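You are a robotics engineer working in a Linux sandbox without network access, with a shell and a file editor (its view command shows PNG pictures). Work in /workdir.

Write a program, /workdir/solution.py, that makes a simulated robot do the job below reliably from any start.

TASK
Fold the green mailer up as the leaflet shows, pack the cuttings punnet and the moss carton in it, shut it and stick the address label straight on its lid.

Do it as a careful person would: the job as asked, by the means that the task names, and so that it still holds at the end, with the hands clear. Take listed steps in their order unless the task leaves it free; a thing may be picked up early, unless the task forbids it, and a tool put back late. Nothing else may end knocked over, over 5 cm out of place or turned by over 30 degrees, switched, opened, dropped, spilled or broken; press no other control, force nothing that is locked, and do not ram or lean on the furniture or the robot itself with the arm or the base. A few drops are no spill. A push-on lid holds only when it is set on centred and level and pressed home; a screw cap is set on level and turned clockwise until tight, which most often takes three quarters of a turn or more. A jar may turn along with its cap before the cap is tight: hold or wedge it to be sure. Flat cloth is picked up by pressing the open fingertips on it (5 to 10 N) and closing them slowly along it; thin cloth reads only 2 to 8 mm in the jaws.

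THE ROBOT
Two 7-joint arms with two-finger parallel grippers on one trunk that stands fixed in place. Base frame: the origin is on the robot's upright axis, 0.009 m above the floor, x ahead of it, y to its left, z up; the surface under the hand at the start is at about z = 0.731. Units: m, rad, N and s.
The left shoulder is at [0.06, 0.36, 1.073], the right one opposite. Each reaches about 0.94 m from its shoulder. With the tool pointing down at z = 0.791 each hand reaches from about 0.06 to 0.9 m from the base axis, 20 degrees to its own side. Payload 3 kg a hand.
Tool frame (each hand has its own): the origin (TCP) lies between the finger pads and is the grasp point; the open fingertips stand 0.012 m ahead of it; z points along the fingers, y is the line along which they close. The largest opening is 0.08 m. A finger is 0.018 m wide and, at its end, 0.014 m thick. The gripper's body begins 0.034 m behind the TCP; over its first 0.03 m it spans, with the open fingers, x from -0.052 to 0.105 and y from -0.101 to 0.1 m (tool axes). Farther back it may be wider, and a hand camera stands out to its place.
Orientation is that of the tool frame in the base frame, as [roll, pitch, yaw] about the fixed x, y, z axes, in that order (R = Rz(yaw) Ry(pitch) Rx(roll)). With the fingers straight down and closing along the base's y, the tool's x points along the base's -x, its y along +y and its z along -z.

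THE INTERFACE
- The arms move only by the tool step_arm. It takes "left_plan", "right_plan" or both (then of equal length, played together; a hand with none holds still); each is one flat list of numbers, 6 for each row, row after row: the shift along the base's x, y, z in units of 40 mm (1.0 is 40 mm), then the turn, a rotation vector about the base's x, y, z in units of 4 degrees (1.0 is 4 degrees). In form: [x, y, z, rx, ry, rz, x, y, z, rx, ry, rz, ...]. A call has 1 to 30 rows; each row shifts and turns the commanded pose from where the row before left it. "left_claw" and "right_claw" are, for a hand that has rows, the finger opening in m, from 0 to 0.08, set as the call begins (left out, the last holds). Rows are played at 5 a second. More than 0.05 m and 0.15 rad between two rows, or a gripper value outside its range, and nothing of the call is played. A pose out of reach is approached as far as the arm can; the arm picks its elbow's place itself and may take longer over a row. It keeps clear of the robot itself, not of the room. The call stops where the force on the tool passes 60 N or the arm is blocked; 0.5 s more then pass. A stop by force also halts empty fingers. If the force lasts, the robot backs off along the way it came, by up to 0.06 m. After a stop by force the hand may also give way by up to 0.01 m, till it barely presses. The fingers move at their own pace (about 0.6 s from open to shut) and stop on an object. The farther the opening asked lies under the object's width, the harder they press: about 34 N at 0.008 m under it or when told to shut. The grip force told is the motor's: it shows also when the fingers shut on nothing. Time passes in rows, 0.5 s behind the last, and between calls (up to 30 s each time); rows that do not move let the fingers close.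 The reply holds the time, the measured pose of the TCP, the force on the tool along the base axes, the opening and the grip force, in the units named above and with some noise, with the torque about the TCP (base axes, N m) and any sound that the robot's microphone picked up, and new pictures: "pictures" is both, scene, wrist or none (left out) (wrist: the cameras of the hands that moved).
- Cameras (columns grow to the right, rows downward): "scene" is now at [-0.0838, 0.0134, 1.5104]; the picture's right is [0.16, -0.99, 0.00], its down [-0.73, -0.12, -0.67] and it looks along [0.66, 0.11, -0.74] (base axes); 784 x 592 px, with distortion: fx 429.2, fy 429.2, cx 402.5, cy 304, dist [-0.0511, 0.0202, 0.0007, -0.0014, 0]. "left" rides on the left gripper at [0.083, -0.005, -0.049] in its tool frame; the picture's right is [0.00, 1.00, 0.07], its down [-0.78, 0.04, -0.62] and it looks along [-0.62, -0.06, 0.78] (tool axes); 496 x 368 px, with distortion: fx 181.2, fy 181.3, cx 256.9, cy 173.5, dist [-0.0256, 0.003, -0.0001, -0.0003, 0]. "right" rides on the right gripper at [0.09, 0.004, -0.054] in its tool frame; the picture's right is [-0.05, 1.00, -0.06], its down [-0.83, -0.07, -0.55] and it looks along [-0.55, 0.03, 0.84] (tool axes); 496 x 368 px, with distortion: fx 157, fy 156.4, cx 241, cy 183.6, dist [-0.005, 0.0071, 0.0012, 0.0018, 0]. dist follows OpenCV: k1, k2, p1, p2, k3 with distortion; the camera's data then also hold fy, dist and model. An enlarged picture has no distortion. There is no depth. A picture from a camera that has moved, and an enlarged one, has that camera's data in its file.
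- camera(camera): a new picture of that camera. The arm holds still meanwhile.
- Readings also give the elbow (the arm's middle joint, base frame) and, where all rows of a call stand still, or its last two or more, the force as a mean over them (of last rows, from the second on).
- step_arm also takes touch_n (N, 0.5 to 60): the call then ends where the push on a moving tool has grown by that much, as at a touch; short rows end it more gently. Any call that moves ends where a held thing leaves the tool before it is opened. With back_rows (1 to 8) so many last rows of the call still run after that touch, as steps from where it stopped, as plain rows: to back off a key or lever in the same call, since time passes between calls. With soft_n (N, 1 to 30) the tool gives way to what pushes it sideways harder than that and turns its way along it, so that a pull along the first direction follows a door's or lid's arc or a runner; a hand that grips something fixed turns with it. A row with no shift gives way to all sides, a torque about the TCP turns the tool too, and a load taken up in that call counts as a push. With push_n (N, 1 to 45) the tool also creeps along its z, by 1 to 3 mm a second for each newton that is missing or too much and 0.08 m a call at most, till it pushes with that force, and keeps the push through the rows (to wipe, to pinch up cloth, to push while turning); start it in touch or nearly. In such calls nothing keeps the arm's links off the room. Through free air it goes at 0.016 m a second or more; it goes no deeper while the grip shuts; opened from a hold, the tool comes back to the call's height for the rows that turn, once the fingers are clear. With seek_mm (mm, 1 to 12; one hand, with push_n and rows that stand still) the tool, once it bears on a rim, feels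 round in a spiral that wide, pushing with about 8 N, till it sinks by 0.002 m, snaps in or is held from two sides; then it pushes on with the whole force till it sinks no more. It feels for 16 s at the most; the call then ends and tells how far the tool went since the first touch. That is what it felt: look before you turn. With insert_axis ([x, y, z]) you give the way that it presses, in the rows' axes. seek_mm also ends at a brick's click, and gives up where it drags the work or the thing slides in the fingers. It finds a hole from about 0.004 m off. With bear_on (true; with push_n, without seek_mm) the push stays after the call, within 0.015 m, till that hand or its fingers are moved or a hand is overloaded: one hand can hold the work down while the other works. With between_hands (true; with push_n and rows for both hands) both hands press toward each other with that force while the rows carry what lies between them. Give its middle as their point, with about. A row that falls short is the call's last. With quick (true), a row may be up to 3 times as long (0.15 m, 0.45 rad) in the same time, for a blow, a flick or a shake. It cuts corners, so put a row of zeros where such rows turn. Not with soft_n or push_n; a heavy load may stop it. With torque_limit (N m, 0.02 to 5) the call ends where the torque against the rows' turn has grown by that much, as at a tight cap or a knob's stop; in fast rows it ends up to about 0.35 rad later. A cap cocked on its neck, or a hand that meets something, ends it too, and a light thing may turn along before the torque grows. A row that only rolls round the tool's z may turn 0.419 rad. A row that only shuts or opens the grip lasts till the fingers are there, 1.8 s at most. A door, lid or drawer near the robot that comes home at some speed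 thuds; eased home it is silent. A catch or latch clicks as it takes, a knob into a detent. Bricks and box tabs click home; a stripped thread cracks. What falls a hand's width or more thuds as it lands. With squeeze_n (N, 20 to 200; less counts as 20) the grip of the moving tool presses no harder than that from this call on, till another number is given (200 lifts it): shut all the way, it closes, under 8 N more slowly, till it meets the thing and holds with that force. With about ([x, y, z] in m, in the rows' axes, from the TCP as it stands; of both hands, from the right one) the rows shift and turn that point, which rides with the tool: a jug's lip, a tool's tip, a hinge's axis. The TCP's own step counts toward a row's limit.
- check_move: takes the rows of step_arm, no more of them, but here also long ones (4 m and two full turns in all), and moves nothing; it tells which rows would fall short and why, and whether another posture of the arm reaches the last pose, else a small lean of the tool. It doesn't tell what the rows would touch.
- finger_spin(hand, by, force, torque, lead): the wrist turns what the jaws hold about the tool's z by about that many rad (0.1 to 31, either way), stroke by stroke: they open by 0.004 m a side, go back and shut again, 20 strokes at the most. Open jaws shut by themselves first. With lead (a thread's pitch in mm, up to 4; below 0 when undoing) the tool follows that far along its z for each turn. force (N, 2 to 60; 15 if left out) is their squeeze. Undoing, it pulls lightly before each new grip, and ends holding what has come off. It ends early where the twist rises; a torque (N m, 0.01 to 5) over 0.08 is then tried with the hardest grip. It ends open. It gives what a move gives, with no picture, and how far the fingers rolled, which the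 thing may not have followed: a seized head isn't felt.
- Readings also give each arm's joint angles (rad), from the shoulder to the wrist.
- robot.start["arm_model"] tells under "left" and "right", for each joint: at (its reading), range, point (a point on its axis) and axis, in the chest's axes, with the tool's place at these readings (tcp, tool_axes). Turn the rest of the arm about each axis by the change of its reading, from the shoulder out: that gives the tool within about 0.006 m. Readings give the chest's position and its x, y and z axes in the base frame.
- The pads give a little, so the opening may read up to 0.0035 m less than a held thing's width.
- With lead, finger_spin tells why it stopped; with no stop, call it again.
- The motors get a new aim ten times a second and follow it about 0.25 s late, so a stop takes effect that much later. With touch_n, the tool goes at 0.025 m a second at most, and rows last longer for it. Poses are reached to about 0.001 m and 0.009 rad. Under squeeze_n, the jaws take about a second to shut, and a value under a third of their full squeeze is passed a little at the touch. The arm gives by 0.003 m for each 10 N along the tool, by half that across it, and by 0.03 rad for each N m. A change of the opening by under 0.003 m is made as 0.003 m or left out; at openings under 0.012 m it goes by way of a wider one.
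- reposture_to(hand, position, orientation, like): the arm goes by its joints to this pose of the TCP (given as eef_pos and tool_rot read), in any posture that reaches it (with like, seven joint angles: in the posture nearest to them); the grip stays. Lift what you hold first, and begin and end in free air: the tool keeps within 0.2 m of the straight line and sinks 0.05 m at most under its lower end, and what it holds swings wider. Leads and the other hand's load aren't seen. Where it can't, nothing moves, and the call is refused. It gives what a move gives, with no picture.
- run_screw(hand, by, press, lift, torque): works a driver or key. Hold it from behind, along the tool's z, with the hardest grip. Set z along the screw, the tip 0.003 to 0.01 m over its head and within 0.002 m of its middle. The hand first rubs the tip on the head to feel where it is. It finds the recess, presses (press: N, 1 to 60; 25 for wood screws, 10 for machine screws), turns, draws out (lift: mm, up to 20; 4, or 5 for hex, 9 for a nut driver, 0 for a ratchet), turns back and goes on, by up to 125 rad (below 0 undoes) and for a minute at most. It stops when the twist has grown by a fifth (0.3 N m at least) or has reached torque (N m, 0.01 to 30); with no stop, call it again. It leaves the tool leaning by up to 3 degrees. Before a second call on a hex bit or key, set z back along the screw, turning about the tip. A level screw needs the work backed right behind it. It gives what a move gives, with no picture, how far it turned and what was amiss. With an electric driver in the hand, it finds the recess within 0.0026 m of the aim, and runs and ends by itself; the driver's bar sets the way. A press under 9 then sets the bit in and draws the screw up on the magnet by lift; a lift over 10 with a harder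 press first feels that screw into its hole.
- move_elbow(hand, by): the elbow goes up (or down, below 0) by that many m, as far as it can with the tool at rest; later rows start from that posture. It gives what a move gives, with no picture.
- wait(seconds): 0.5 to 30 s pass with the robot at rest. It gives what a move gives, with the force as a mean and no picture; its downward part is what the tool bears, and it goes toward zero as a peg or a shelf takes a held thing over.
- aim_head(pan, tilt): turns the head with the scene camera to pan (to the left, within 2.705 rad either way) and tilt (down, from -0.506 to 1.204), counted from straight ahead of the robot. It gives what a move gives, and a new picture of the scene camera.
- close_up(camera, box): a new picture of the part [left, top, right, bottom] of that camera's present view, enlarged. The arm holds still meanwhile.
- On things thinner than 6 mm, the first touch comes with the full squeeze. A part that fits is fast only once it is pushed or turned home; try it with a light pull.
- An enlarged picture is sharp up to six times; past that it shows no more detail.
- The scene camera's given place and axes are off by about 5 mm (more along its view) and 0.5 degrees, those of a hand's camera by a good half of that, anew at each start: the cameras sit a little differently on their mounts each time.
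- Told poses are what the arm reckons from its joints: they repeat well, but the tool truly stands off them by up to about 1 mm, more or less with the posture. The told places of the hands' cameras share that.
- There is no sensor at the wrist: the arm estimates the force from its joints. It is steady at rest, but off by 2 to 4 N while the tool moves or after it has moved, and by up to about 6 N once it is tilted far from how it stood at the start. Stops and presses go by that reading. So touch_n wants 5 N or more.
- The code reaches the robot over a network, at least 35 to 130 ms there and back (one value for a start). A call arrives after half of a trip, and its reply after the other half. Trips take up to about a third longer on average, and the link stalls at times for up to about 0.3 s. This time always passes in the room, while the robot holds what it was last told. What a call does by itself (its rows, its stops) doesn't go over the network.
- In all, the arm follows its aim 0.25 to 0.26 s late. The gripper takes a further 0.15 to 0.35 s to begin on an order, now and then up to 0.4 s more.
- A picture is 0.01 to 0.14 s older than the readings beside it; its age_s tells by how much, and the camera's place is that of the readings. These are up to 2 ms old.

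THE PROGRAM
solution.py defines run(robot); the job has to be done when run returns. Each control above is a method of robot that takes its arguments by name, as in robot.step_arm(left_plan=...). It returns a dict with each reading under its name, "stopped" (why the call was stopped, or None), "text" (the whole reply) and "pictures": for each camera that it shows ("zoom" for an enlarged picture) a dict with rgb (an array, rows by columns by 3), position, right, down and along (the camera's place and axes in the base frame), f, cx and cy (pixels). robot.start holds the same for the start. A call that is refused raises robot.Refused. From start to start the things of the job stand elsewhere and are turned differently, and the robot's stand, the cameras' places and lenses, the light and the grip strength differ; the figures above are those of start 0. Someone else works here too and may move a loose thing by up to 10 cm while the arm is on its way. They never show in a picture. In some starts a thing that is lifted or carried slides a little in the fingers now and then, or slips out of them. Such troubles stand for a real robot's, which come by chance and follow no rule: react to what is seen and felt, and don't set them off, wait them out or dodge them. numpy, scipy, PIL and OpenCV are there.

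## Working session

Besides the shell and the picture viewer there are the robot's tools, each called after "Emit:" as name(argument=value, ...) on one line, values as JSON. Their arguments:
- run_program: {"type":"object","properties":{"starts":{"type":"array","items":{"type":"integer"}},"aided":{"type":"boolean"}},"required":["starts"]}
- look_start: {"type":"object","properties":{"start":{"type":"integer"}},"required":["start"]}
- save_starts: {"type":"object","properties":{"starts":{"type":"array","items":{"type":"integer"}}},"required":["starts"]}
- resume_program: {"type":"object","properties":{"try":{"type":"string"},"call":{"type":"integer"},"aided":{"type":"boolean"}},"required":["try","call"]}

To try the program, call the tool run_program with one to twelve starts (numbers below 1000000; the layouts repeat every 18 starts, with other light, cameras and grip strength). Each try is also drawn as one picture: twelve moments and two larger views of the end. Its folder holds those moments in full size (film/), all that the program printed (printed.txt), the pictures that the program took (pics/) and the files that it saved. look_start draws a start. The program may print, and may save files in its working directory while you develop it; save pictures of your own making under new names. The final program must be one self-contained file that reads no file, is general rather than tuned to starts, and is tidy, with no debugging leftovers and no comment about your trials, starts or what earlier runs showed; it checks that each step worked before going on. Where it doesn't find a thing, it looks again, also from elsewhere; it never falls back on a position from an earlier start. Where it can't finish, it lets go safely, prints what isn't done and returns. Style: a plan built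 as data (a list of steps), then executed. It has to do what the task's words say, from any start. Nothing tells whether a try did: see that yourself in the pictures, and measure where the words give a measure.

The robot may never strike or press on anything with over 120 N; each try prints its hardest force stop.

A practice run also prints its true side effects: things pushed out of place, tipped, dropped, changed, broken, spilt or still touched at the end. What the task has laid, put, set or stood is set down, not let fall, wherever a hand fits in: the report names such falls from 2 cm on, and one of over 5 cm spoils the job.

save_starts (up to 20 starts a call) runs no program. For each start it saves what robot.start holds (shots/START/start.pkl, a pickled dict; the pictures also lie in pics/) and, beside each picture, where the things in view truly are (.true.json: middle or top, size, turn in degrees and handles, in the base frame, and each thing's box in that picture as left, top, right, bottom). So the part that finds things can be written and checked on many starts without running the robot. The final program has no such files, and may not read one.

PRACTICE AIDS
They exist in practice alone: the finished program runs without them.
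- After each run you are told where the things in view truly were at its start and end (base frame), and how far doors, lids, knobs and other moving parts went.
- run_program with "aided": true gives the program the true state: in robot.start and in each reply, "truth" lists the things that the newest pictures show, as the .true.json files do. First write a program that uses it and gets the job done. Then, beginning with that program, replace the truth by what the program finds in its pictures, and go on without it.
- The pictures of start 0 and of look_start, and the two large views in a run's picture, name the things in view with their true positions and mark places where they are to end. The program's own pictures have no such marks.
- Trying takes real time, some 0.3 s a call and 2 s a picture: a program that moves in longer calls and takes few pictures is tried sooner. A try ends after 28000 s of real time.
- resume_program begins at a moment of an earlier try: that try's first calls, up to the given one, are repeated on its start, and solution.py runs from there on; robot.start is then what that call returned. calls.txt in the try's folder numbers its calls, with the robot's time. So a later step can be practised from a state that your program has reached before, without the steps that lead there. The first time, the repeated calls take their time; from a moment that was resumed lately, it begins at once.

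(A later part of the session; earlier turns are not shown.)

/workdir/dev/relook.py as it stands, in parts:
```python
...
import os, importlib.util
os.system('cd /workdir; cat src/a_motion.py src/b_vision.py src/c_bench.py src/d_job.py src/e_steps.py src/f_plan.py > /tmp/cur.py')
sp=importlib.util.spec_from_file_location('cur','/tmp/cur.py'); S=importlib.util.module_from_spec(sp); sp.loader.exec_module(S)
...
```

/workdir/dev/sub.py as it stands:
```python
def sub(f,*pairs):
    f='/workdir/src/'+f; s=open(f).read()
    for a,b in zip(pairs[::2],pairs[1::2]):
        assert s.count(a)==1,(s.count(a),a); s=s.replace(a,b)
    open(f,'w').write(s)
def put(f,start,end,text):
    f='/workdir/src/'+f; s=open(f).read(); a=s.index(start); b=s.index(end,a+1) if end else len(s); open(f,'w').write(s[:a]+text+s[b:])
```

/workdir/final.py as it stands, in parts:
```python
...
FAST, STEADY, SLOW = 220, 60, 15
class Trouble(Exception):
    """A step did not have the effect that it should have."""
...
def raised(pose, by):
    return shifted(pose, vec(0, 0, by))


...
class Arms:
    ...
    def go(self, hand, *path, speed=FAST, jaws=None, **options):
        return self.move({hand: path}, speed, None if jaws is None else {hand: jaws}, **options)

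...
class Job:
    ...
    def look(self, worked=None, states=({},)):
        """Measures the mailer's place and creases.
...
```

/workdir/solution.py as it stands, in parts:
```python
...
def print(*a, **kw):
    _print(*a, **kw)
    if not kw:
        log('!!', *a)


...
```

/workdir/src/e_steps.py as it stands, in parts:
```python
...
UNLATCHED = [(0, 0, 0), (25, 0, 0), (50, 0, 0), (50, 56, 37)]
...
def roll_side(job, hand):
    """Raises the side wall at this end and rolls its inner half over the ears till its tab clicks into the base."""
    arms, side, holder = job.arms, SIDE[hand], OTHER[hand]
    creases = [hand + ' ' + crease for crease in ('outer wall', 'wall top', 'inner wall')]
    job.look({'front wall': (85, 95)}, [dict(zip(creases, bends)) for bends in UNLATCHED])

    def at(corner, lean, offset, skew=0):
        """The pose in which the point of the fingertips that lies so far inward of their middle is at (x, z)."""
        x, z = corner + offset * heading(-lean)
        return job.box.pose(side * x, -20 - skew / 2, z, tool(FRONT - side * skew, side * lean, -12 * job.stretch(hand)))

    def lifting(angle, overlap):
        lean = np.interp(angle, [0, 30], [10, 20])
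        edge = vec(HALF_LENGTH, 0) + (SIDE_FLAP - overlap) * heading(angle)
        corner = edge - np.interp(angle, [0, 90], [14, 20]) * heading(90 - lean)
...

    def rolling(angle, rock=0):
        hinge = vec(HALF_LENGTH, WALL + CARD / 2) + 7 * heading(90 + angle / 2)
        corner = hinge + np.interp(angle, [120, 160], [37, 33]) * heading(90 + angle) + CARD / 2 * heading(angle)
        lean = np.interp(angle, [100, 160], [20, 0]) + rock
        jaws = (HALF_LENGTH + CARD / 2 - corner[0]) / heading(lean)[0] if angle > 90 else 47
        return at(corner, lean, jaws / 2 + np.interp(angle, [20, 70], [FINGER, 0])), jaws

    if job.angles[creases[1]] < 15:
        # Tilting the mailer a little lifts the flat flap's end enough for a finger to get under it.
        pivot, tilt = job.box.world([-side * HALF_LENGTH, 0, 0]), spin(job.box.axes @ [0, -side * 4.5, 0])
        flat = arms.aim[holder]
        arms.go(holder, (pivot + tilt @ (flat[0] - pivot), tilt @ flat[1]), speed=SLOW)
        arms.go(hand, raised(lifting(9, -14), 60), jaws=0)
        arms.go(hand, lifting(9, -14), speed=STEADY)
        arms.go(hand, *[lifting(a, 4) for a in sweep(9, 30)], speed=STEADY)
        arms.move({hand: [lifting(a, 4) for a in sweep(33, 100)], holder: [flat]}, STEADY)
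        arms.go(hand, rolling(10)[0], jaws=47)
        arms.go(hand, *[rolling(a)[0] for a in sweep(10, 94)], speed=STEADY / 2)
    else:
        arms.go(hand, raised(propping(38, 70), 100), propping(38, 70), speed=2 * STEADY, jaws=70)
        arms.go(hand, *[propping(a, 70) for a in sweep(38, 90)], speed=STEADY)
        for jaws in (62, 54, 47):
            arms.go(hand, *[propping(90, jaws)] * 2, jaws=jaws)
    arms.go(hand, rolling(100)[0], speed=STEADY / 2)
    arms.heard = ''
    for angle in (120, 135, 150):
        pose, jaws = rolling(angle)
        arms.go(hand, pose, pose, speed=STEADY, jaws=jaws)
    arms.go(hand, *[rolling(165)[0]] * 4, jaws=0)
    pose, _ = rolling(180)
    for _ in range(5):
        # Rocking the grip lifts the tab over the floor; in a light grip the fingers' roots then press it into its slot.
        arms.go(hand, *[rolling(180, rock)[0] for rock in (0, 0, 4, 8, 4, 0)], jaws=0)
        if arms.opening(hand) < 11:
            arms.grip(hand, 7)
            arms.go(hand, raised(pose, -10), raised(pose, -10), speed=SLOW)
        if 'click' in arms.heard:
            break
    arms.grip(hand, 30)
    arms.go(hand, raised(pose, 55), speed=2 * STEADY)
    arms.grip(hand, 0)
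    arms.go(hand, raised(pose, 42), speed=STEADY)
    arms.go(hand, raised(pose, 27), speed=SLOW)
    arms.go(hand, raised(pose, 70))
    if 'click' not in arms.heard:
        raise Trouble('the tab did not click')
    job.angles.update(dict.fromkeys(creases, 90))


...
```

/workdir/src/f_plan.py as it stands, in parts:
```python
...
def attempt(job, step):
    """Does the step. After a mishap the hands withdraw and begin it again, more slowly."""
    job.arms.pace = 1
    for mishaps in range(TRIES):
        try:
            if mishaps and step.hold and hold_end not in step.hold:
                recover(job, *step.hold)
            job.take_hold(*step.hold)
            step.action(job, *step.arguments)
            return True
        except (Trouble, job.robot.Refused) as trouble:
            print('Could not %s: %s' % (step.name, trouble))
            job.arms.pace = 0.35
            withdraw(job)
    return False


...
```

```bash
cd /workdir && cat src/c_bench.py && cat build.sh && cat dev/set.py && sed -n 1,204p src/dev.py
```

```text
# ---------------------------------------------------------------- room on the table

def rim(*outlines):
    return np.vstack([along(outline, 12)[0] for outline in outlines])


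def gap(a, b):
    return np.linalg.norm((a.origin - b.origin)[:2])


def astray(a, b):
    """How far two frames of the mailer are apart, their turn included."""
    return np.hypot(gap(a, b), 2.5 * wrapped(a.yaw - b.yaw))


# Seen from above: the body of an upright hand, and how far the folding reaches low down and at the feeder's height.
HAND_BODY = rim(oblong(-23, 23, -102, 102), oblong(-52, 105, -15, 15))
LOW_REACH = [oblong(-275, 272, -100, 60), oblong(-145, 145, -130, 285)]
HIGH_REACH = rim(oblong(0, 245, -141, 141), oblong(0, 286, -60, 60), oblong(0, 355, -80, -5), oblong(-135, 135, 0, 275))


class Bench:
    """A map of the table, in the frame of its front left corner, with all that is not bare top or a thing of the job."""

    FIRST, GRAIN = vec(-300, -300), 3

    def __init__(self, eyes, picture, frame, things):
        self.frame = frame
        points = self.FIRST + self.GRAIN * grid(np.arange(520), np.arange(320))
        view = cv2.GaussianBlur(eyes.top_view(picture, frame, points), (0, 0), 1)
        ground, eye = eyes.ground(picture, frame.world([600, 200, 0])), frame.local(picture.place)
        odd = (bareness(view, ground) < 0.4) | (view[..., 1] < 0.55 * ground[1])
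        self.clutter = (odd & (points > (15, 10)).all(axis=2)).astype(np.uint8)
        self.clutter[(points < 200).all(axis=2)] = 0
        known = np.zeros_like(self.clutter)
        for name, place in things.items():
            for outline, _ in LOOKS[name].shapes:
                foot = frame.local(place.world(level(outline)))
                top = eye + (foot - eye) * eye[2] / (eye[2] - LOOKS[name].height)
                paint(known, cv2.convexHull(self.cells(frame, np.vstack([foot, top])[:, :2]))[:, 0], 1)
        self.clutter[ndimage.distance_transform_edt(known == 0) < 22 / self.GRAIN] = 0
        self.clutter = cv2.morphologyEx(self.clutter, cv2.MORPH_OPEN, np.ones((4, 4)))

    def cells(self, frame, points):
        return ((self.frame.local(frame.world(level(points)))[:, :2] - self.FIRST) / self.GRAIN).astype(np.float32)

    def inset(self, frame, points):
        """How far each of these points lies within the table's front and left edges."""
        return self.frame.local(frame.world(level(points)))[:, :2].min(axis=1)

    def clearance(self, shapes):
        """A function that tells how far points of a frame are from the clutter and from these (frame, outline) shapes."""
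        mask = self.clutter.copy()
        for frame, outline in shapes:
            paint(mask, self.cells(frame, outline), 1)
        distance = self.GRAIN * (ndimage.distance_transform_edt(mask == 0) - ndimage.distance_transform_edt(mask))
        return lambda frame, points: sample(distance, self.cells(frame, points)[None]).min()


def route(start, toll, remaining, step, twist):
    """The cheapest chain of frames from this one to one where nothing remains; toll tells what passing a frame costs."""
    queue, seen = [(0, 0, [(0, 0, 0)])], {(0, 0, 0)}

    def frame(cell):
        return start.moved(step * cell[0], step * cell[1], 0, twist * cell[2])

    while len(seen) < 40000:
        _, cost, chain = heapq.heappop(queue)
        if remaining(frame(chain[-1])) <= 0:
            return [frame(cell) for cell in chain]
        for move in itertools.product((-1, 0, 1), repeat=3):
            cell = tuple(a + b for a, b in zip(chain[-1], move))
            if cell not in seen:
                seen.add(cell)
                total = cost + step * np.linalg.norm(move) * (1 + toll(frame(cell)))
                heapq.heappush(queue, (total + remaining(frame(cell)), total, chain + [cell]))
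    raise Trouble('there is no room on the table')
cd /workdir; cat src/[a-f]_*.py > final.py; if [ "$1" = final ]; then cp final.py solution.py; else cat final.py src/x_test.py src/dev.py > solution.py; fi
"""python3 dev/set.py [first=N last=N from=RUN_startS fix=0 tries=N]: builds the dev solution; prints the call to resume from."""
import sys,os,pickle,re
o=dict(a.split('=') for a in sys.argv[1:]); os.system('sh /workdir/build.sh'); s=open('/workdir/solution.py').read(); st=None; first=int(o.get('first',0))
if 'from' in o:
    d=[d for d in pickle.load(open('/workdir/runs/%s/data.pkl'%o['from'],'rb')) if d['kind']=='state' and d['index']==int(o.get('was',first))][0]; st=d['state']; print('resume',o['from'],'call',d['n'],d['step'])
s=s.replace('FIRST, LAST, STATE = 0, 99, None','FIRST, LAST, STATE = %d, %s, %r\nTRIES = %s'%(first,o.get('last',99),st,o.get('tries','TRIES'))).replace('FIX = True','FIX = %s'%bool(int(o.get('fix',1))))
s=s.replace('TRACE = ()','TRACE = [%s]'%o.get('trace',''))
s=s.replace('JOINTS = ()','JOINTS = [%s]'%o.get('joints',''))
s=s.replace('WITHDRAW = 0','WITHDRAW = %s'%o.get('withdraw',0))
open('/workdir/solution.py','w').write(s)


# ======================================================== dev hooks
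import pickle, time
FIX = True
TRACE = ()
JOINTS = ()
WITHDRAW = 0
FIRST, LAST, STATE = 0, 99, None
NAMES = {'mailer': 'green mailer', 'punnet': 'cuttings punnet', 'carton': 'moss carton', 'feeder': 'address label', 'label': 'address label'}
DEV = {'T': {}, 'fresh': set(), 'n': 0, 'pic': 0, 'data': [], 'was': {}, 't': 0, 'fmax': {h: 0 for h in HANDS}}


def log(*a):
    with open('log.txt', 'a') as f:
        print('%d %.0fs' % (DEV['n'], DEV['t']), *a, file=f)


Arms.force = lambda self, hand: vec(*self.readings[hand + '_force'])


def short(k):
    return ''.join(w[0] for w in k.split())


class Listen:
    def __init__(self, robot):
        self.r = robot

    def __getattr__(self, name):
        f = getattr(self.r, name)
        if name in ('start', 'Refused'):
            return f

        def call(**kw):
            DEV['n'] += 1
            r = f(**kw)
            DEV['t'] = r.get('time_s', DEV['t'])
            if name == 'step_arm':
                DEV['fresh'] = set()
                for h in HANDS:
                    DEV['fmax'][h] = max(DEV['fmax'][h], round(np.linalg.norm(r[h + '_force'])))
            for t in r.get('truth') or []:
                k = t['name'].replace('green mailer ', ''); DEV['T'][k] = t; DEV['fresh'].add(k)
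            if r.get('pictures'):
                DEV['pic'] += 1
                for c, p in r['pictures'].items():
                    p['file'] = '%03d_%s' % (DEV['pic'], c)
            for l in r.get('text', '').split('\n'):
                if re.search('heard|out of reach|stopped', l) and 'as was asked' not in l:
                    log('  >', l[:300 if 'reach' in l else 70])
            if DEV.get('index') in JOINTS and name in ('step_arm', 'reposture_to'):
                log('  q', name[:4], *[np.round(r[h + '_joint angles'], 2) for h in HANDS if h + '_plan' in kw or kw.get('hand') == h])
            job = DEV.get('job')
            if name in ('step_arm', 'wait') and DEV.get('index') in TRACE:
                h = DEV['hand'] = 'right' if 'right_plan' in kw else 'left' if 'left_plan' in kw else DEV.get('hand', 'right')
                now = Arms(None, r); DEV['fresh'] = set()
                for c in (h, OTHER[h]):
                    self.camera(camera=c)
                T, out = DEV['T'], ''
                for k, n in (('green mailer', 'box'), ('cuttings punnet', 'P'), ('moss carton', 'C'), ('address label', 'L')):
                    if k in DEV['fresh'] and (n == 'box' or DEV['index'] > 20):
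                        v = np.r_[job.box.local(1000 * vec(*T[k]['centre'])), wrapped(T[k]['yaw'] - job.box.yaw), T[k].get('tilt', 0)].round().astype(int)
                        if np.abs(v - DEV['was'].get(k, v * (n != 'box'))).max() > 1:
                            out += ' %s=%s' % (n, ','.join(map(str, v))); DEV['was'][k] = v
                        DEV['was'].setdefault(k, v)
                for k in job.angles:
                    if k in DEV['fresh'] and abs(T[k]['now'] - DEV['was'].get(k, 0)) > 2.5:
                        DEV['was'][k] = T[k]['now']; out += ' %s=%.0f' % (short(k), T[k]['now'])
                j = lambda v: ','.join('%d' % round(x) for x in v)
                log('p%d' % (DEV['pic'] - 1), h[0], j(job.box.local(now.pose(h)[0])), 'g%.0f' % now.opening(h), 'F' + j(now.force(h) @ job.box.axes), 'o' + j(now.force(OTHER[h]) @ job.box.axes) + out)
            return r
        return call


def plain(f):
    return f and (f.origin.round(2).tolist(), round(f.yaw, 2))


def keep(kind, **kw):
    DEV['data'].append(dict(kind=kind, n=DEV['n'], step=DEV.get('step'), T={k: dict(v) for k, v in DEV['T'].items()}, fresh=set(DEV['fresh']), **kw))
    pickle.dump(DEV['data'], open('data.pkl', 'wb'))


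_find, _look, _fit, _attempt, _run = Eyes.find, Job.look, Eyes.fit, attempt, run


def dev_fit(self, pictures, box, angles, leeway, calibrate=False):
    before = dict(self.errors)
    r = _fit(self, pictures, box, angles, leeway, calibrate)
    DEV['agree'] = r[2]
    if calibrate:
        keep('calib', files=[p.data['file'] for p in pictures], box=plain(box), errors=before)
        t = DEV['T'].get('green mailer')
        log('  calib %.2f' % r[2], t and ((r[0].origin - 1000 * vec(*t['centre'][:2], t['foot_top_z'][0])).round(1), round(wrapped(r[0].yaw - t['yaw']), 1)))
    return r


def dev_find(self, picture, name, area, extent, *a, **kw):
    f, t = _find(self, picture, name, area, extent, *a, **kw), DEV['T'].get(NAMES[name])
    keep('find', file=picture.data['file'], name=name, area=plain(area), extent=extent, errors=dict(self.errors), found=plain(f))
    log('  find', name, picture.data['file'], bool(f),
        *((f.local(1000 * vec(*t['centre']))[:2].round(), round(wrapped(t['yaw'] - f.yaw, 0, 180))) if f and t else ()))
    return f


def dev_look(self, worked=None, states=({},)):
    prior, angles, failed = plain(self.box), dict(self.angles), None
    try:
        _look(self, worked, states)
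    except Trouble as e:
        failed = e
    keep('look', files=['%03d_%s' % (DEV['pic'] - 2 + i, c) for i, c in enumerate(CAMERAS)], box=prior, angles=angles, worked=worked, states=states, errors=dict(self.eyes.errors))
    T, out = DEV['T'], ''
    if 'green mailer' in DEV['fresh']:
        t = T['green mailer']
        d, dy = self.box.local(1000 * vec(*t['centre']))[:2], wrapped(t['yaw'] - self.box.yaw)
        out = 'd=%.1f,%.1f,%.1f%s' % (*d, dy, ' tilt%d' % t['tilt'] if t['tilt'] else '')
        if FIX and (np.abs(d).max() > 2.5 or abs(dy) > 1.5):
            self.box = Frame([*1000 * vec(*t['centre'][:2]), self.box.origin[2]], t['yaw']); out += '!'
    for k in self.angles:
        now = T[k]['now'] if k in DEV['fresh'] else self.angles[k]
        bad = abs(now - self.angles[k]) > 6 and 'top' not in k and 'inner' not in k
        if bad or abs(now - DEV['was'].get(k, 0)) > 4:
            DEV['was'][k] = now; out += ' %s=%.0f' % (short(k), now) + ('(%.0f)' % self.angles[k] if bad else '' if k in DEV['fresh'] else '?')
        if bad and FIX:
            self.angles[k] = now
    log('  look %03d %.2f' % (DEV['pic'] - 2, DEV['agree']), out, 'FAILED' if failed else '')
    if failed and not (FIX and T):
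        raise failed


def attempt(job, step):
    i = PLAN.index(step)
    if not FIRST <= i <= LAST:
        return True
    if i == FIRST and STATE:
        s = STATE; F = lambda p: p and Frame(*p)
        job.box, job.station, job.packing, job.angles = F(s['box']), F(s['station']), F(s['packing']), s['angles']
        job.places = {k: F(v) for k, v in s['places'].items()}; job.eyes.errors = {k: vec(*v) for k, v in s['errors'].items()}
        job.hold = s['hold'] and (globals()[s['hold'][0]], s['hold'][1]); job.arms.aim = {h: (vec(*a[0]), vec(*a[1])) for h, a in s['aim'].items()}
        job.bench = Bench.__new__(Bench); job.bench.frame = F(s['table']); job.bench.clutter = cv2.imdecode(np.frombuffer(s['clutter'], np.uint8), 0)
    DEV['step'], DEV['index'], DEV['job'] = step.name, i, job
    if (i == FIRST or i in (11, 15)) and WITHDRAW:
        if WITHDRAW == 3:
            h = job.hold[1]; p, a = job.arms.aim[h]; job.arms.go(h, job.box.moved(-20, 40, 0, -9).pose(*job.box.local(p), job.box.axes.T @ a), speed=30)
        job.arms.resync() if WITHDRAW == 1 else None; job.arms.pace = .35; withdraw(job)
        if WITHDRAW > 1:
            try: recover(job, *step.hold)
            except Trouble as t: log('RECOVER', t)
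    log('STEP', i, step.name, '| before:', *DEV['fmax'].values()); DEV['fmax'] = {h: 0 for h in HANDS}
    if job.bench:
        keep('state', index=i, state=dict(box=plain(job.box), station=plain(job.station), packing=plain(job.packing), angles={k: round(float(v), 1) for k, v in job.angles.items()},
             places={k: plain(v) for k, v in job.places.items()}, errors={k: v.round(4).tolist() for k, v in job.eyes.errors.items()}, hold=job.hold and (job.hold[0].__name__, job.hold[1]),
             aim={h: (a[0].tolist(), a[1].tolist()) for h, a in job.arms.aim.items()}, table=plain(job.bench.frame), clutter=cv2.imencode('.png', job.bench.clutter)[1].tobytes()))
    return _attempt(job, step)


_go = Arms.go


def dev_go(self, hand, *path, **kw):
    if DEV.get('index') in TRACE and DEV['index'] < 5 and kw.get('speed') == STEADY and len(path) > 3:
        for i in range(0, len(path), 3):
            _go(self, hand, *path[i:i + 3], **kw)
    else:
        return _go(self, hand, *path, **kw)


Arms.go = dev_go
_withdraw = withdraw


def withdraw(job):
    was, DEV['index'] = DEV['index'], -1
    _withdraw(job)
    DEV['index'] = was


def dev_rode(self, before, after, frame, points):
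    first = before.project(frame.world(level(points)), self.errors[before.camera])
    views = sample(before.rgb, first), sample(after.rgb, first), self.top_view(after, frame, points)
    c = np.corrcoef([(view - view.mean(axis=(0, 1))).ravel() for view in views])[0]
    log('  rode', before.data['file'], c[1:].round(2), *[(DEV['job'].box.local(1000 * vec(*DEV['T'][k]['centre'])).round(), DEV['T'][k].get('tilt')) for k in ('cuttings punnet', 'moss carton') if k in DEV['fresh']])
    return _rode(self, before, after, frame, points)


_rode, Eyes.rode_along = Eyes.rode_along, dev_rode
Eyes.find, Job.look, Eyes.fit = dev_find, dev_look, dev_fit
_print = print


def print(*a, **kw):
    _print(*a, **kw)
    if not kw:
        log('!!', *a)


def run(robot):
    robot = Listen(robot)
    if STATE:
        robot.r.start.update(robot.wait(seconds=0.5))
    _run(robot)
    log('END')
```

```bash
cd /workdir/dev && python3 - <<'EOF'
from sub import *
sub('e_steps.py',
"""    job.look({'front wall': (85, 95)}, [dict(zip(creases, bends)) for bends in UNLATCHED])

    def at(corner, lean, offset, skew=0):""",
"""
    def latched():
        if 'click' in arms.heard:
            job.angles.update(dict.fromkeys(creases, 90))
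        return job.angles[creases[2]] == 90

    def at(corner, lean, offset, skew=0):""",
"""    if job.angles[creases[1]] < 15:
""",
"""    arms.heard = ''
    if latched():
        return
    job.look({'front wall': (85, 95)}, [dict(zip(creases, bends)) for bends in UNLATCHED])
    if job.angles[creases[1]] < 15:
""",
"""    arms.heard = ''
    for angle in (120, 135, 150):""",
"""    for angle in (120, 135, 150):""",
"""        if 'click' in arms.heard:
            break
""",
"""        if latched():
            break
""",
"""    arms.go(hand, raised(pose, 27), speed=SLOW)
    arms.go(hand, raised(pose, 70))
    if 'click' not in arms.heard:
        raise Trouble('the tab did not click')
    job.angles.update(dict.fromkeys(creases, 90))
""",
"""    arms.go(hand, raised(pose, 27), speed=SLOW, touch_n=15)
    arms.go(hand, raised(pose, 70))
    if not latched():
        raise Trouble('the tab did not click')
""")
EOF
cd /workdir && cat dev/dryall.sh && time DRIFT=14,3 sh dev/dryall.sh all
```

```text
python3 /workdir/dev/dry.py ${1:-all} 2>&1 | grep -v "slide" | sed 's/ x1[0-9][0-9]//; s/ rep[lr]*//; s/^\([0-9]*\) station.*/L\1/' | grep -v ':$' | sed 's/ the / /; s/ and back walls//' | cut -c1-140 | tr '\n' ' ' | sed 's/  */ /g'; echo
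L0 L1 L2 stick label on: feeder(8,cam) L3 L4 make room at carton: feeder(4,block) L5 make room at punnet: feeder(7,block) 13s cpu put creased mailer in place: feeder(5,pilot) L6 make room at punnet: feeder(9,block) put creased mailer in place: feeder(7,pilot) fold right ears in: feeder(11,wrist) L7 L8 stick label on: feeder(7,cam) L9 pack punnet: feeder(11,body) L10 roll left wall in: near(0.001,side-/side+) L11 L12 bring mailer to the edge: feeder(6,body) put creased mailer in place: feeder(10,pilot) pack punnet: feeder(6,body) L13 L14 make room at carton: feeder(9,block) L15 put creased mailer in place: feeder(1,cam) fold right ears in: feeder(9,wrist) L16 make room at punnet: feeder(8,cam) stick label on: near(0.008,wrist/body) L17 make room at punnet: feeder(5,body) pack punnet: wall(4,body) 
real	1m20.047s
user	2m36.377s
sys	0m0.664s
```

```bash
cd /workdir/dev && python3 - <<'EOF'
from sub import *
sub('e_steps.py', """    arms.heard = ''
    if latched():""", """    if latched():""")
sub('f_plan.py', "    job.arms.pace = 1\n", "    job.arms.pace, job.arms.heard = 1, ''\n")
EOF
cd /workdir && python3 dev/set.py fix=0 && python3 -c "import ast;ast.parse(open('solution.py').read())" && python3 -c "
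for s in (133,135,127,136,130,137,138,139,140,141,142,143): print(s, s%18)"
```

```text
133 7
135 9
127 1
136 10
130 4
137 11
138 12
139 13
140 14
141 15
142 16
143 17
```

Emit:
run_program(starts=[133,135,127,136,130,137,138,139,140,141,142,143])

```text
start 133: the program ran to its end; ended at 897 s after 551 calls; force stops 0; side effects: none; picture: runs/062_start133/film.png
truly, at the start (base frame, m): green mailer middle [0.586, 0.196, 0.749], turned -103.0 degrees; cuttings punnet middle [0.53, -0.154, 0.759], turned -137.0 degrees; green mailer inside top [0.59, 0.195, 0.751], turned -103.0 degrees; moss carton middle [0.512, -0.287, 0.756], turned 88.0 degrees; address label middle [0.639, -0.115, 0.823], turned -100.0 degrees; green mailer front wall middle [0.505, 0.215, 0.749], turned to -0.0 degrees (shut 90.0, open 0.0); label feeder middle [0.683, -0.123, 0.785], turned -100.0 degrees; green mailer right front ear middle [0.482, 0.11, 0.749], turned to -0.0 degrees (shut 90.0, open 0.0); green mailer right outer wall middle [0.558, 0.08, 0.749], turned to -0.0 degrees (shut 90.0, open 0.0); green mailer left front ear middle [0.531, 0.32, 0.749], turned to -0.0 degrees (shut 90.0, open 0.0); green mailer right wall top middle [0.55, 0.046, 0.749], turned to -0.0 degrees (shut 90.0, open 0.0); green mailer left outer wall middle [0.614, 0.313, 0.749], turned to -0.0 degrees (shut 90.0, open 0.0); green mailer back wall middle [0.667, 0.177, 0.749], turned to -0.0 degrees (shut 90.0, open 0.0); green mailer right inner wall middle [0.542, 0.013, 0.749], turned to -0.0 degrees (shut 90.0, open 0.0); green mailer right back ear middle [0.64, 0.073, 0.749], turned to 0.0 degrees (shut 90.0, open 0.0); mailer leaflet middle [0.814, -0.279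, 0.889], turned -99.0 degrees
truly, at the end (base frame, m): green mailer middle [0.548, 0.129, 0.749], turned -99.0 degrees; address label middle [0.543, 0.11, 0.812], turned -99.0 degrees; clear pane middle [0.5, -0.502, 0.799], turned -87.0 degrees; clear pane middle [0.471, -0.504, 0.799], turned -87.0 degrees; clear pane middle [0.434, -0.506, 0.799], turned -87.0 degrees; corner post middle [0.635, -0.453, 0.809], turned -96.0 degrees; corner post middle [0.632, -0.487, 0.809], turned -96.0 degrees; clear pane middle [0.4, -0.508, 0.799], turned -87.0 degrees; corner post middle [0.629, -0.52, 0.809], turned -96.0 degrees; corner post middle [0.625, -0.553, 0.809], turned -96.0 degrees; pane holder middle [0.452, -0.505, 0.759], turned -87.0 degrees; post holder middle [0.63, -0.503, 0.76], turned -96.0 degrees; green mailer left wall top middle [0.562, 0.213, 0.812], turned to 94.8 degrees (shut 90.0, open 0.0); green mailer left front ear middle [0.533, 0.218, 0.78], turned to 89.4 degrees (shut 90.0, open 0.0); green mailer left outer wall middle [0.562, 0.216, 0.781], turned to 89.6 degrees (shut 90.0, open 0.0); green mailer left lid wing middle [0.562, 0.202, 0.787], turned to 96.8 degrees (shut 90.0, open 0.0)
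truly, parts that move: green mailer front wall turns from 90 (shut) to 0 (open) degrees: -0 at the start, -0 to 142.6 on the way, 89.3 at the end; green mailer right front ear turns from 90 (shut) to 0 (open) degrees: -0 at the start, -12.8 to 151.8 on the way, 89.4 at the end; green mailer right outer wall turns from 90 (shut) to 0 (open) degrees: -0 at the start, -2 to 90.5 on the way, 89.6 at the end; green mailer left front ear turns from 90 (shut) to 0 (open) degrees: -0 at the start, -12.8 to 152 on the way, 89.4 at the end; green mailer right wall top turns from 90 (shut) to 0 (open) degrees: -0 at the start, -0.3 to 91.1 on the way, 90.5 at the end; green mailer left outer wall turns from 90 (shut) to 0 (open) degrees: -0 at the start, -2 to 90.4 on the way, 89.6 at the end; green mailer back wall turns from 90 (shut) to 0 (open) degrees: -0 at the start, -0 to 145.9 on the way, 91.1 at the end; green mailer right inner wall turns from 90 (shut) to 0 (open) degrees: -0 at the start, -0 to 103.8 on the way, 88.8 at the end
The mailer is folded, packed, shut and labelled.

start 135: the program ran to its end; ended at 972 s after 565 calls; force stops 0; side effects: none; picture: runs/062_start135/film.png
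truly, at the start (base frame, m): green mailer middle [0.603, 0.159, 0.744], turned 151.0 degrees; cuttings punnet middle [0.427, -0.384, 0.753], turned 6.0 degrees; green mailer inside top [0.601, 0.156, 0.745], turned 151.0 degrees; moss carton middle [0.389, -0.173, 0.75], turned 57.0 degrees; address label middle [0.472, -0.237, 0.818], turned -121.0 degrees; green mailer right front ear middle [0.548, 0.283, 0.744], turned to -0.0 degrees (shut 90.0, open 0.0); green mailer right outer wall middle [0.498, 0.218, 0.744], turned to -0.0 degrees (shut 90.0, open 0.0); green mailer front wall middle [0.643, 0.232, 0.744], turned to 0.0 degrees (shut 90.0, open 0.0); green mailer right wall top middle [0.467, 0.234, 0.744], turned to -0.0 degrees (shut 90.0, open 0.0); label feeder middle [0.51, -0.26, 0.78], turned -121.0 degrees; green mailer right inner wall middle [0.438, 0.251, 0.744], turned to -0.0 degrees (shut 90.0, open 0.0); green mailer right back ear middle [0.469, 0.14, 0.744], turned to 0.0 degrees (shut 90.0, open 0.0); green mailer back wall middle [0.562, 0.087, 0.744], turned to -0.0 degrees (shut 90.0, open 0.0); green mailer left front ear middle [0.736, 0.179, 0.744], turned to -0.0 degrees (shut 90.0, open 0.0); light switch rocker middle [0.819, 0.152, 1.195], turned to 7.0 degrees (shut -7.0, open 7.0); green mailer left outer wall middle [0.708, 0.101, 0.744], turned to -0.0 degrees (shut 90.0, open 0.0)
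truly, at the end (base frame, m): green mailer middle [0.451, 0.17, 0.744], turned -96.0 degrees; address label middle [0.449, 0.149, 0.806], turned -96.0 degrees; corner post middle [0.546, -0.58, 0.808], turned -94.0 degrees; mailer leaflet middle [0.698, -0.364, 0.884], turned -94.0 degrees; clear pane middle [0.448, -0.567, 0.797], turned -66.0 degrees; clear pane middle [0.419, -0.58, 0.797], turned -66.0 degrees; corner post middle [0.544, -0.616, 0.808], turned -94.0 degrees; green mailer left wall top middle [0.46, 0.255, 0.807], turned to 94.7 degrees (shut 90.0, open 0.0); clear pane middle [0.383, -0.596, 0.797], turned -66.0 degrees; corner post middle [0.541, -0.652, 0.808], turned -94.0 degrees; label feeder middle [0.51, -0.26, 0.78], turned -121.0 degrees; green mailer left outer wall middle [0.461, 0.259, 0.776], turned to 89.6 degrees (shut 90.0, open 0.0); green mailer left lid wing middle [0.461, 0.244, 0.782], turned to 98.5 degrees (shut 90.0, open 0.0); clear pane middle [0.35, -0.611, 0.797], turned -66.0 degrees; green mailer left inner wall middle [0.46, 0.251, 0.776], turned to 84.6 degrees (shut 90.0, open 0.0); green mailer left front ear middle [0.431, 0.258, 0.774], turned to 89.4 degrees (shut 90.0, open 0.0)
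truly, parts that move: green mailer right front ear turns from 90 (shut) to 0 (open) degrees: -0 at the start, -12.2 to 151.4 on the way, 89.4 at the end; green mailer right outer wall turns from 90 (shut) to 0 (open) degrees: -0 at the start, -1.8 to 90.5 on the way, 89.6 at the end; green mailer front wall turns from 90 (shut) to 0 (open) degrees: 0 at the start, 0 to 142.3 on the way, 89.3 at the end; green mailer right wall top turns from 90 (shut) to 0 (open) degrees: -0 at the start, -0.4 to 92.3 on the way, 89 at the end; green mailer right inner wall turns from 90 (shut) to 0 (open) degrees: -0 at the start, -0 to 109.9 on the way, 90.3 at the end; green mailer right back ear turns from 90 (shut) to 0 (open) degrees: 0 at the start, -23.9 to 153.3 on the way, 89.4 at the end; green mailer back wall turns from 90 (shut) to 0 (open) degrees: -0 at the start, -0 to 146.5 on the way, 91.1 at the end; green mailer left front ear turns from 90 (shut) to 0 (open) degrees: -0 at the start, -12.2 to 151.3 on the way, 89.4 at the end
The mailer is folded, packed, shut and labelled.

start 127: the program ran to its end; ended at 934 s after 534 calls; force stops 0; side effects: none; picture: runs/062_start127/film.png
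truly, at the start (base frame, m): green mailer middle [0.487, 0.145, 0.736], turned -99.0 degrees; cuttings punnet middle [0.498, -0.423, 0.746], turned -39.0 degrees; green mailer inside top [0.491, 0.144, 0.738], turned -99.0 degrees; moss carton middle [0.371, -0.183, 0.743], turned 68.0 degrees; address label middle [0.491, -0.254, 0.81], turned -81.0 degrees; label feeder middle [0.536, -0.247, 0.772], turned -81.0 degrees; mailer leaflet middle [0.69, -0.357, 0.876], turned -103.0 degrees; corner post middle [0.504, -0.581, 0.804], turned -102.0 degrees; green mailer back wall middle [0.569, 0.131, 0.736], turned to -0.0 degrees (shut 90.0, open 0.0); green mailer right back ear middle [0.551, 0.026, 0.736], turned to 0.0 degrees (shut 90.0, open 0.0); corner post middle [0.496, -0.618, 0.804], turned -102.0 degrees; green mailer right outer wall middle [0.468, 0.026, 0.736], turned to -0.0 degrees (shut 90.0, open 0.0); green mailer lid middle [0.65, 0.118, 0.736], turned to -0.0 degrees (shut 90.0, open 0.0); clear pane middle [0.295, -0.527, 0.793], turned -138.0 degrees; green mailer right lid wing middle [0.634, 0.02, 0.736], turned to 0.0 degrees (shut 90.0, open 0.0); green mailer right wall top middle [0.463, -0.008, 0.736], turned to -0.0 degrees (shut 90.0, open 0.0)
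truly, at the end (base frame, m): green mailer middle [0.472, 0.166, 0.736], turned -103.0 degrees; address label middle [0.469, 0.147, 0.799], turned -103.0 degrees; corner post middle [0.504, -0.581, 0.804], turned -102.0 degrees; mailer leaflet middle [0.69, -0.357, 0.876], turned -103.0 degrees; corner post middle [0.496, -0.618, 0.804], turned -102.0 degrees; green mailer left wall top middle [0.49, 0.249, 0.799], turned to 94.8 degrees (shut 90.0, open 0.0); corner post middle [0.488, -0.655, 0.804], turned -102.0 degrees; clear pane middle [0.349, -0.586, 0.793], turned -138.0 degrees; clear pane middle [0.323, -0.558, 0.793], turned -138.0 degrees; clear pane middle [0.375, -0.614, 0.793], turned -138.0 degrees; clear pane middle [0.295, -0.527, 0.793], turned -138.0 degrees; green mailer left outer wall middle [0.491, 0.252, 0.768], turned to 89.6 degrees (shut 90.0, open 0.0); label feeder middle [0.536, -0.247, 0.772], turned -81.0 degrees; green mailer left front ear middle [0.462, 0.255, 0.767], turned to 89.4 degrees (shut 90.0, open 0.0); green mailer left lid wing middle [0.489, 0.238, 0.774], turned to 97.1 degrees (shut 90.0, open 0.0); green mailer left inner wall middle [0.49, 0.245, 0.768], turned to 84.5 degrees (shut 90.0, open 0.0)
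truly, parts that move: green mailer back wall turns from 90 (shut) to 0 (open) degrees: -0 at the start, -0 to 145.8 on the way, 91.1 at the end; green mailer right back ear turns from 90 (shut) to 0 (open) degrees: 0 at the start, -21.9 to 155.3 on the way, 89.4 at the end; green mailer right outer wall turns from 90 (shut) to 0 (open) degrees: -0 at the start, -1.9 to 90.4 on the way, 89.6 at the end; green mailer lid turns from 90 (shut) to 0 (open) degrees: -0 at the start, -88.8 to 91.5 on the way, 91.5 at the end; green mailer right lid wing turns from 90 (shut) to 0 (open) degrees: 0 at the start, 0 to 164.2 on the way, 96.2 at the end; green mailer right wall top turns from 90 (shut) to 0 (open) degrees: -0 at the start, -0.4 to 91 on the way, 89.2 at the end; green mailer right inner wall turns from 90 (shut) to 0 (open) degrees: -0 at the start, -0 to 106.8 on the way, 90.1 at the end; green mailer left inner wall turns from 90 (shut) to 0 (open) degrees: -0 at the start, -0 to 109.2 on the way, 84.5 at the end
The mailer is folded, packed, shut and labelled.

start 136: the program ran to its end; ended at 991 s after 512 calls; force stops 0; side effects: none; picture: runs/062_start136/film.png
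truly, at the start (base frame, m): green mailer middle [0.5, 0.23, 0.735], turned -94.0 degrees; cuttings punnet middle [0.517, -0.144, 0.745], turned -30.0 degrees; green mailer inside top [0.504, 0.23, 0.737], turned -94.0 degrees; moss carton middle [0.69, -0.217, 0.742], turned 16.0 degrees; address label middle [0.58, -0.035, 0.809], turned -79.0 degrees; green mailer back wall middle [0.583, 0.225, 0.735], turned to -0.0 degrees (shut 90.0, open 0.0); corner post middle [0.753, -0.364, 0.799], turned -67.0 degrees; green mailer left back ear middle [0.588, 0.332, 0.735], turned to 0.0 degrees (shut 90.0, open 0.0); clear pane middle [0.633, -0.403, 0.788], turned -62.0 degrees; green mailer lid middle [0.664, 0.219, 0.735], turned to -0.0 degrees (shut 90.0, open 0.0); mailer leaflet middle [0.828, -0.087, 0.876], turned -79.0 degrees; green mailer left lid wing middle [0.67, 0.319, 0.735], turned to 0.0 degrees (shut 90.0, open 0.0); clear pane middle [0.605, -0.418, 0.788], turned -62.0 degrees; green mailer left outer wall middle [0.508, 0.35, 0.735], turned to -0.0 degrees (shut 90.0, open 0.0); corner post middle [0.767, -0.397, 0.799], turned -67.0 degrees; green mailer left wall top middle [0.51, 0.385, 0.735], turned to -0.0 degrees (shut 90.0, open 0.0)
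truly, at the end (base frame, m): green mailer middle [0.445, 0.276, 0.735], turned -89.0 degrees; cuttings punnet middle [0.489, -0.151, 0.745], turned -26.0 degrees; green mailer inside top [0.449, 0.276, 0.737], turned -89.0 degrees; moss carton middle [0.69, -0.217, 0.742], turned 16.0 degrees; address label middle [0.58, -0.035, 0.809], turned -79.0 degrees; green mailer tuck flap middle [0.498, 0.277, 0.926], turned to 0.8 degrees (shut 90.0, open 0.0); green mailer left lid wing middle [0.495, 0.377, 0.848], turned to 0.1 degrees (shut 90.0, open 0.0); light switch rocker middle [0.798, 0.425, 1.187], turned to 7.0 degrees (shut -7.0, open 7.0); green mailer lid middle [0.498, 0.277, 0.848], turned to -0.6 degrees (shut 90.0, open 0.0); green mailer left inner wall middle [0.443, 0.391, 0.801], turned to 80.9 degrees (shut 90.0, open 0.0); clear pane middle [0.539, -0.453, 0.788], turned -62.0 degrees; clear pane middle [0.571, -0.437, 0.788], turned -62.0 degrees; green mailer left wall top middle [0.442, 0.414, 0.78], turned to 20.9 degrees (shut 90.0, open 0.0); clear pane middle [0.605, -0.418, 0.788], turned -62.0 degrees; clear pane middle [0.633, -0.403, 0.788], turned -62.0 degrees; green mailer left back ear middle [0.472, 0.362, 0.766], turned to 89.0 degrees (shut 90.0, open 0.0)
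truly, parts that move: green mailer back wall turns from 90 (shut) to 0 (open) degrees: -0 at the start, -0 to 146.4 on the way, 89.7 at the end; green mailer left back ear turns from 90 (shut) to 0 (open) degrees: 0 at the start, -23.2 to 150.3 on the way, 89 at the end; green mailer lid turns from 90 (shut) to 0 (open) degrees: -0 at the start, -0.9 to 1.9 on the way, -0.6 at the end; green mailer left lid wing turns from 90 (shut) to 0 (open) degrees: 0 at the start, 0 to 0.1 on the way, 0.1 at the end; green mailer left outer wall turns from 90 (shut) to 0 (open) degrees: -0 at the start, -2 to 90.5 on the way, 40.6 at the end; green mailer left wall top turns from 90 (shut) to 0 (open) degrees: -0 at the start, -26.8 to 98.5 on the way, 20.9 at the end; light switch rocker turns from -7 (shut) to 7 (open) degrees: 7 at the start, 7 to 7 on the way, 7 at the end; green mailer left inner wall turns from 90 (shut) to 0 (open) degrees: -0 at the start, -0 to 141.5 on the way, 80.9 at the end
Could not roll the left wall in: the left hand falls short, as the arm would meet the other arm
Could not roll the left wall in: the tab did not click
Could not roll the left wall in: the tab did not click
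Could not roll the left wall in: the tab did not click
Not done: roll the left wall in, fold the left wing, put the box in place, fold the right wing, draw the box near, fold the tuck flap, pack the punnet, pack the carton, shut the lid, set the box clear, stick the label on, press the label down.

start 130: the program ran to its end; ended at 920 s after 574 calls; force stops 0; side effects: none; picture: runs/062_start130/film.png
truly, at the start (base frame, m): green mailer middle [0.574, 0.393, 0.744], turned -55.0 degrees; cuttings punnet middle [0.711, -0.023, 0.754], turned -146.0 degrees; green mailer inside top [0.578, 0.395, 0.746], turned -55.0 degrees; moss carton middle [0.586, 0.096, 0.751], turned 122.0 degrees; address label middle [0.687, 0.115, 0.818], turned -53.0 degrees; green mailer left front ear middle [0.446, 0.434, 0.744], turned to -0.0 degrees (shut 90.0, open 0.0); green mailer left outer wall middle [0.506, 0.491, 0.744], turned to -0.0 degrees (shut 90.0, open 0.0); green mailer left wall top middle [0.486, 0.52, 0.744], turned to -0.0 degrees (shut 90.0, open 0.0); green mailer front wall middle [0.507, 0.346, 0.744], turned to 0.0 degrees (shut 90.0, open 0.0); green mailer left inner wall middle [0.466, 0.548, 0.744], turned to -0.0 degrees (shut 90.0, open 0.0); green mailer left back ear middle [0.58, 0.528, 0.744], turned to 0.0 degrees (shut 90.0, open 0.0); green mailer back wall middle [0.643, 0.441, 0.744], turned to -0.0 degrees (shut 90.0, open 0.0); green mailer right front ear middle [0.569, 0.258, 0.744], turned to -0.0 degrees (shut 90.0, open 0.0); green mailer right outer wall middle [0.643, 0.295, 0.744], turned to -0.0 degrees (shut 90.0, open 0.0); green mailer left lid wing middle [0.652, 0.569, 0.744], turned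 to 0.0 degrees (shut 90.0, open 0.0); green mailer lid middle [0.709, 0.487, 0.744], turned to -0.0 degrees (shut 90.0, open 0.0)
truly, at the end (base frame, m): green mailer middle [0.513, 0.268, 0.744], turned -79.0 degrees; address label middle [0.518, 0.249, 0.807], turned -79.0 degrees; green mailer left wall top middle [0.497, 0.352, 0.807], turned to 94.7 degrees (shut 90.0, open 0.0); green mailer left lid wing middle [0.501, 0.342, 0.782], turned to 96.8 degrees (shut 90.0, open 0.0); green mailer left outer wall middle [0.496, 0.355, 0.776], turned to 89.6 degrees (shut 90.0, open 0.0); green mailer left inner wall middle [0.498, 0.348, 0.776], turned to 84.6 degrees (shut 90.0, open 0.0); green mailer lid middle [0.514, 0.269, 0.805], turned to 91.5 degrees (shut 90.0, open 0.0); green mailer left front ear middle [0.468, 0.346, 0.774], turned to 89.5 degrees (shut 90.0, open 0.0); green mailer back wall middle [0.563, 0.278, 0.776], turned to 91.1 degrees (shut 90.0, open 0.0); green mailer front wall middle [0.462, 0.258, 0.775], turned to 89.3 degrees (shut 90.0, open 0.0); green mailer tuck flap middle [0.465, 0.259, 0.774], turned to 88.1 degrees (shut 90.0, open 0.0); clear pane middle [0.642, -0.273, 0.795], turned -75.0 degrees; green mailer right wall top middle [0.53, 0.185, 0.807], turned to 86.7 degrees (shut 90.0, open 0.0); clear pane middle [0.675, -0.264, 0.795], turned -75.0 degrees; green mailer right lid wing middle [0.529, 0.196, 0.782], turned to 96.5 degrees (shut 90.0, open 0.0); green mailer right inner wall middle [0.529, 0.189, 0.777], turned to 92.7 degrees (shut 90.0, open 0.0)
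truly, parts that move: green mailer left front ear turns from 90 (shut) to 0 (open) degrees: -0 at the start, -9.9 to 155.7 on the way, 89.5 at the end; green mailer left outer wall turns from 90 (shut) to 0 (open) degrees: -0 at the start, -1.8 to 90.4 on the way, 89.6 at the end; green mailer left wall top turns from 90 (shut) to 0 (open) degrees: -0 at the start, -0.4 to 99.5 on the way, 94.7 at the end; green mailer front wall turns from 90 (shut) to 0 (open) degrees: 0 at the start, 0 to 141.2 on the way, 89.3 at the end; green mailer left inner wall turns from 90 (shut) to 0 (open) degrees: -0 at the start, -0 to 108.5 on the way, 84.6 at the end; green mailer left back ear turns from 90 (shut) to 0 (open) degrees: 0 at the start, -23.4 to 148.3 on the way, 89.5 at the end; green mailer back wall turns from 90 (shut) to 0 (open) degrees: -0 at the start, -0 to 146.5 on the way, 91.1 at the end; green mailer right front ear turns from 90 (shut) to 0 (open) degrees: -0 at the start, -9.9 to 151.2 on the way, 89.4 at the end
The mailer is folded, packed, shut and labelled.

start 137: the program ran to its end; ended at 955 s after 539 calls; force stops 0; side effects: none; picture: runs/062_start137/film.png
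truly, at the start (base frame, m): green mailer middle [0.526, 0.129, 0.74], turned -50.0 degrees; cuttings punnet middle [0.478, -0.307, 0.75], turned 91.0 degrees; green mailer inside top [0.529, 0.132, 0.742], turned -50.0 degrees; moss carton middle [0.442, -0.07, 0.747], turned -162.0 degrees; address label middle [0.545, -0.132, 0.814], turned -110.0 degrees; green mailer left outer wall middle [0.449, 0.221, 0.74], turned to -0.0 degrees (shut 90.0, open 0.0); green mailer left back ear middle [0.52, 0.264, 0.74], turned to 0.0 degrees (shut 90.0, open 0.0); green mailer back wall middle [0.59, 0.183, 0.74], turned to -0.0 degrees (shut 90.0, open 0.0); green mailer left wall top middle [0.427, 0.248, 0.74], turned to -0.0 degrees (shut 90.0, open 0.0); label feeder middle [0.587, -0.147, 0.776], turned -110.0 degrees; green mailer left front ear middle [0.395, 0.159, 0.74], turned to -0.0 degrees (shut 90.0, open 0.0); green mailer front wall middle [0.463, 0.076, 0.74], turned to 0.0 degrees (shut 90.0, open 0.0); green mailer left inner wall middle [0.405, 0.274, 0.74], turned to -0.0 degrees (shut 90.0, open 0.0); green mailer left lid wing middle [0.588, 0.311, 0.74], turned to 0.0 degrees (shut 90.0, open 0.0); green mailer lid middle [0.652, 0.235, 0.74], turned to -0.0 degrees (shut 90.0, open 0.0); green mailer right back ear middle [0.658, 0.099, 0.74], turned to 0.0 degrees (shut 90.0, open 0.0)
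truly, at the end (base frame, m): green mailer middle [0.471, 0.192, 0.74], turned -101.0 degrees; address label middle [0.466, 0.174, 0.802], turned -101.0 degrees; corner post middle [0.468, -0.478, 0.8], turned -64.0 degrees; corner post middle [0.482, -0.508, 0.8], turned -64.0 degrees; corner post middle [0.497, -0.538, 0.8], turned -64.0 degrees; corner post middle [0.511, -0.568, 0.8], turned -64.0 degrees; clear pane middle [0.413, -0.522, 0.79], turned -60.0 degrees; green mailer left wall top middle [0.487, 0.276, 0.803], turned to 94.8 degrees (shut 90.0, open 0.0); clear pane middle [0.384, -0.539, 0.79], turned -60.0 degrees; post holder middle [0.49, -0.523, 0.751], turned -64.0 degrees; clear pane middle [0.352, -0.557, 0.79], turned -60.0 degrees; green mailer left outer wall middle [0.488, 0.279, 0.772], turned to 89.6 degrees (shut 90.0, open 0.0); green mailer left lid wing middle [0.487, 0.264, 0.778], turned to 98.3 degrees (shut 90.0, open 0.0); green mailer left front ear middle [0.458, 0.281, 0.77], turned to 89.4 degrees (shut 90.0, open 0.0); green mailer left inner wall middle [0.487, 0.272, 0.772], turned to 84.6 degrees (shut 90.0, open 0.0); clear pane middle [0.324, -0.574, 0.79], turned -60.0 degrees
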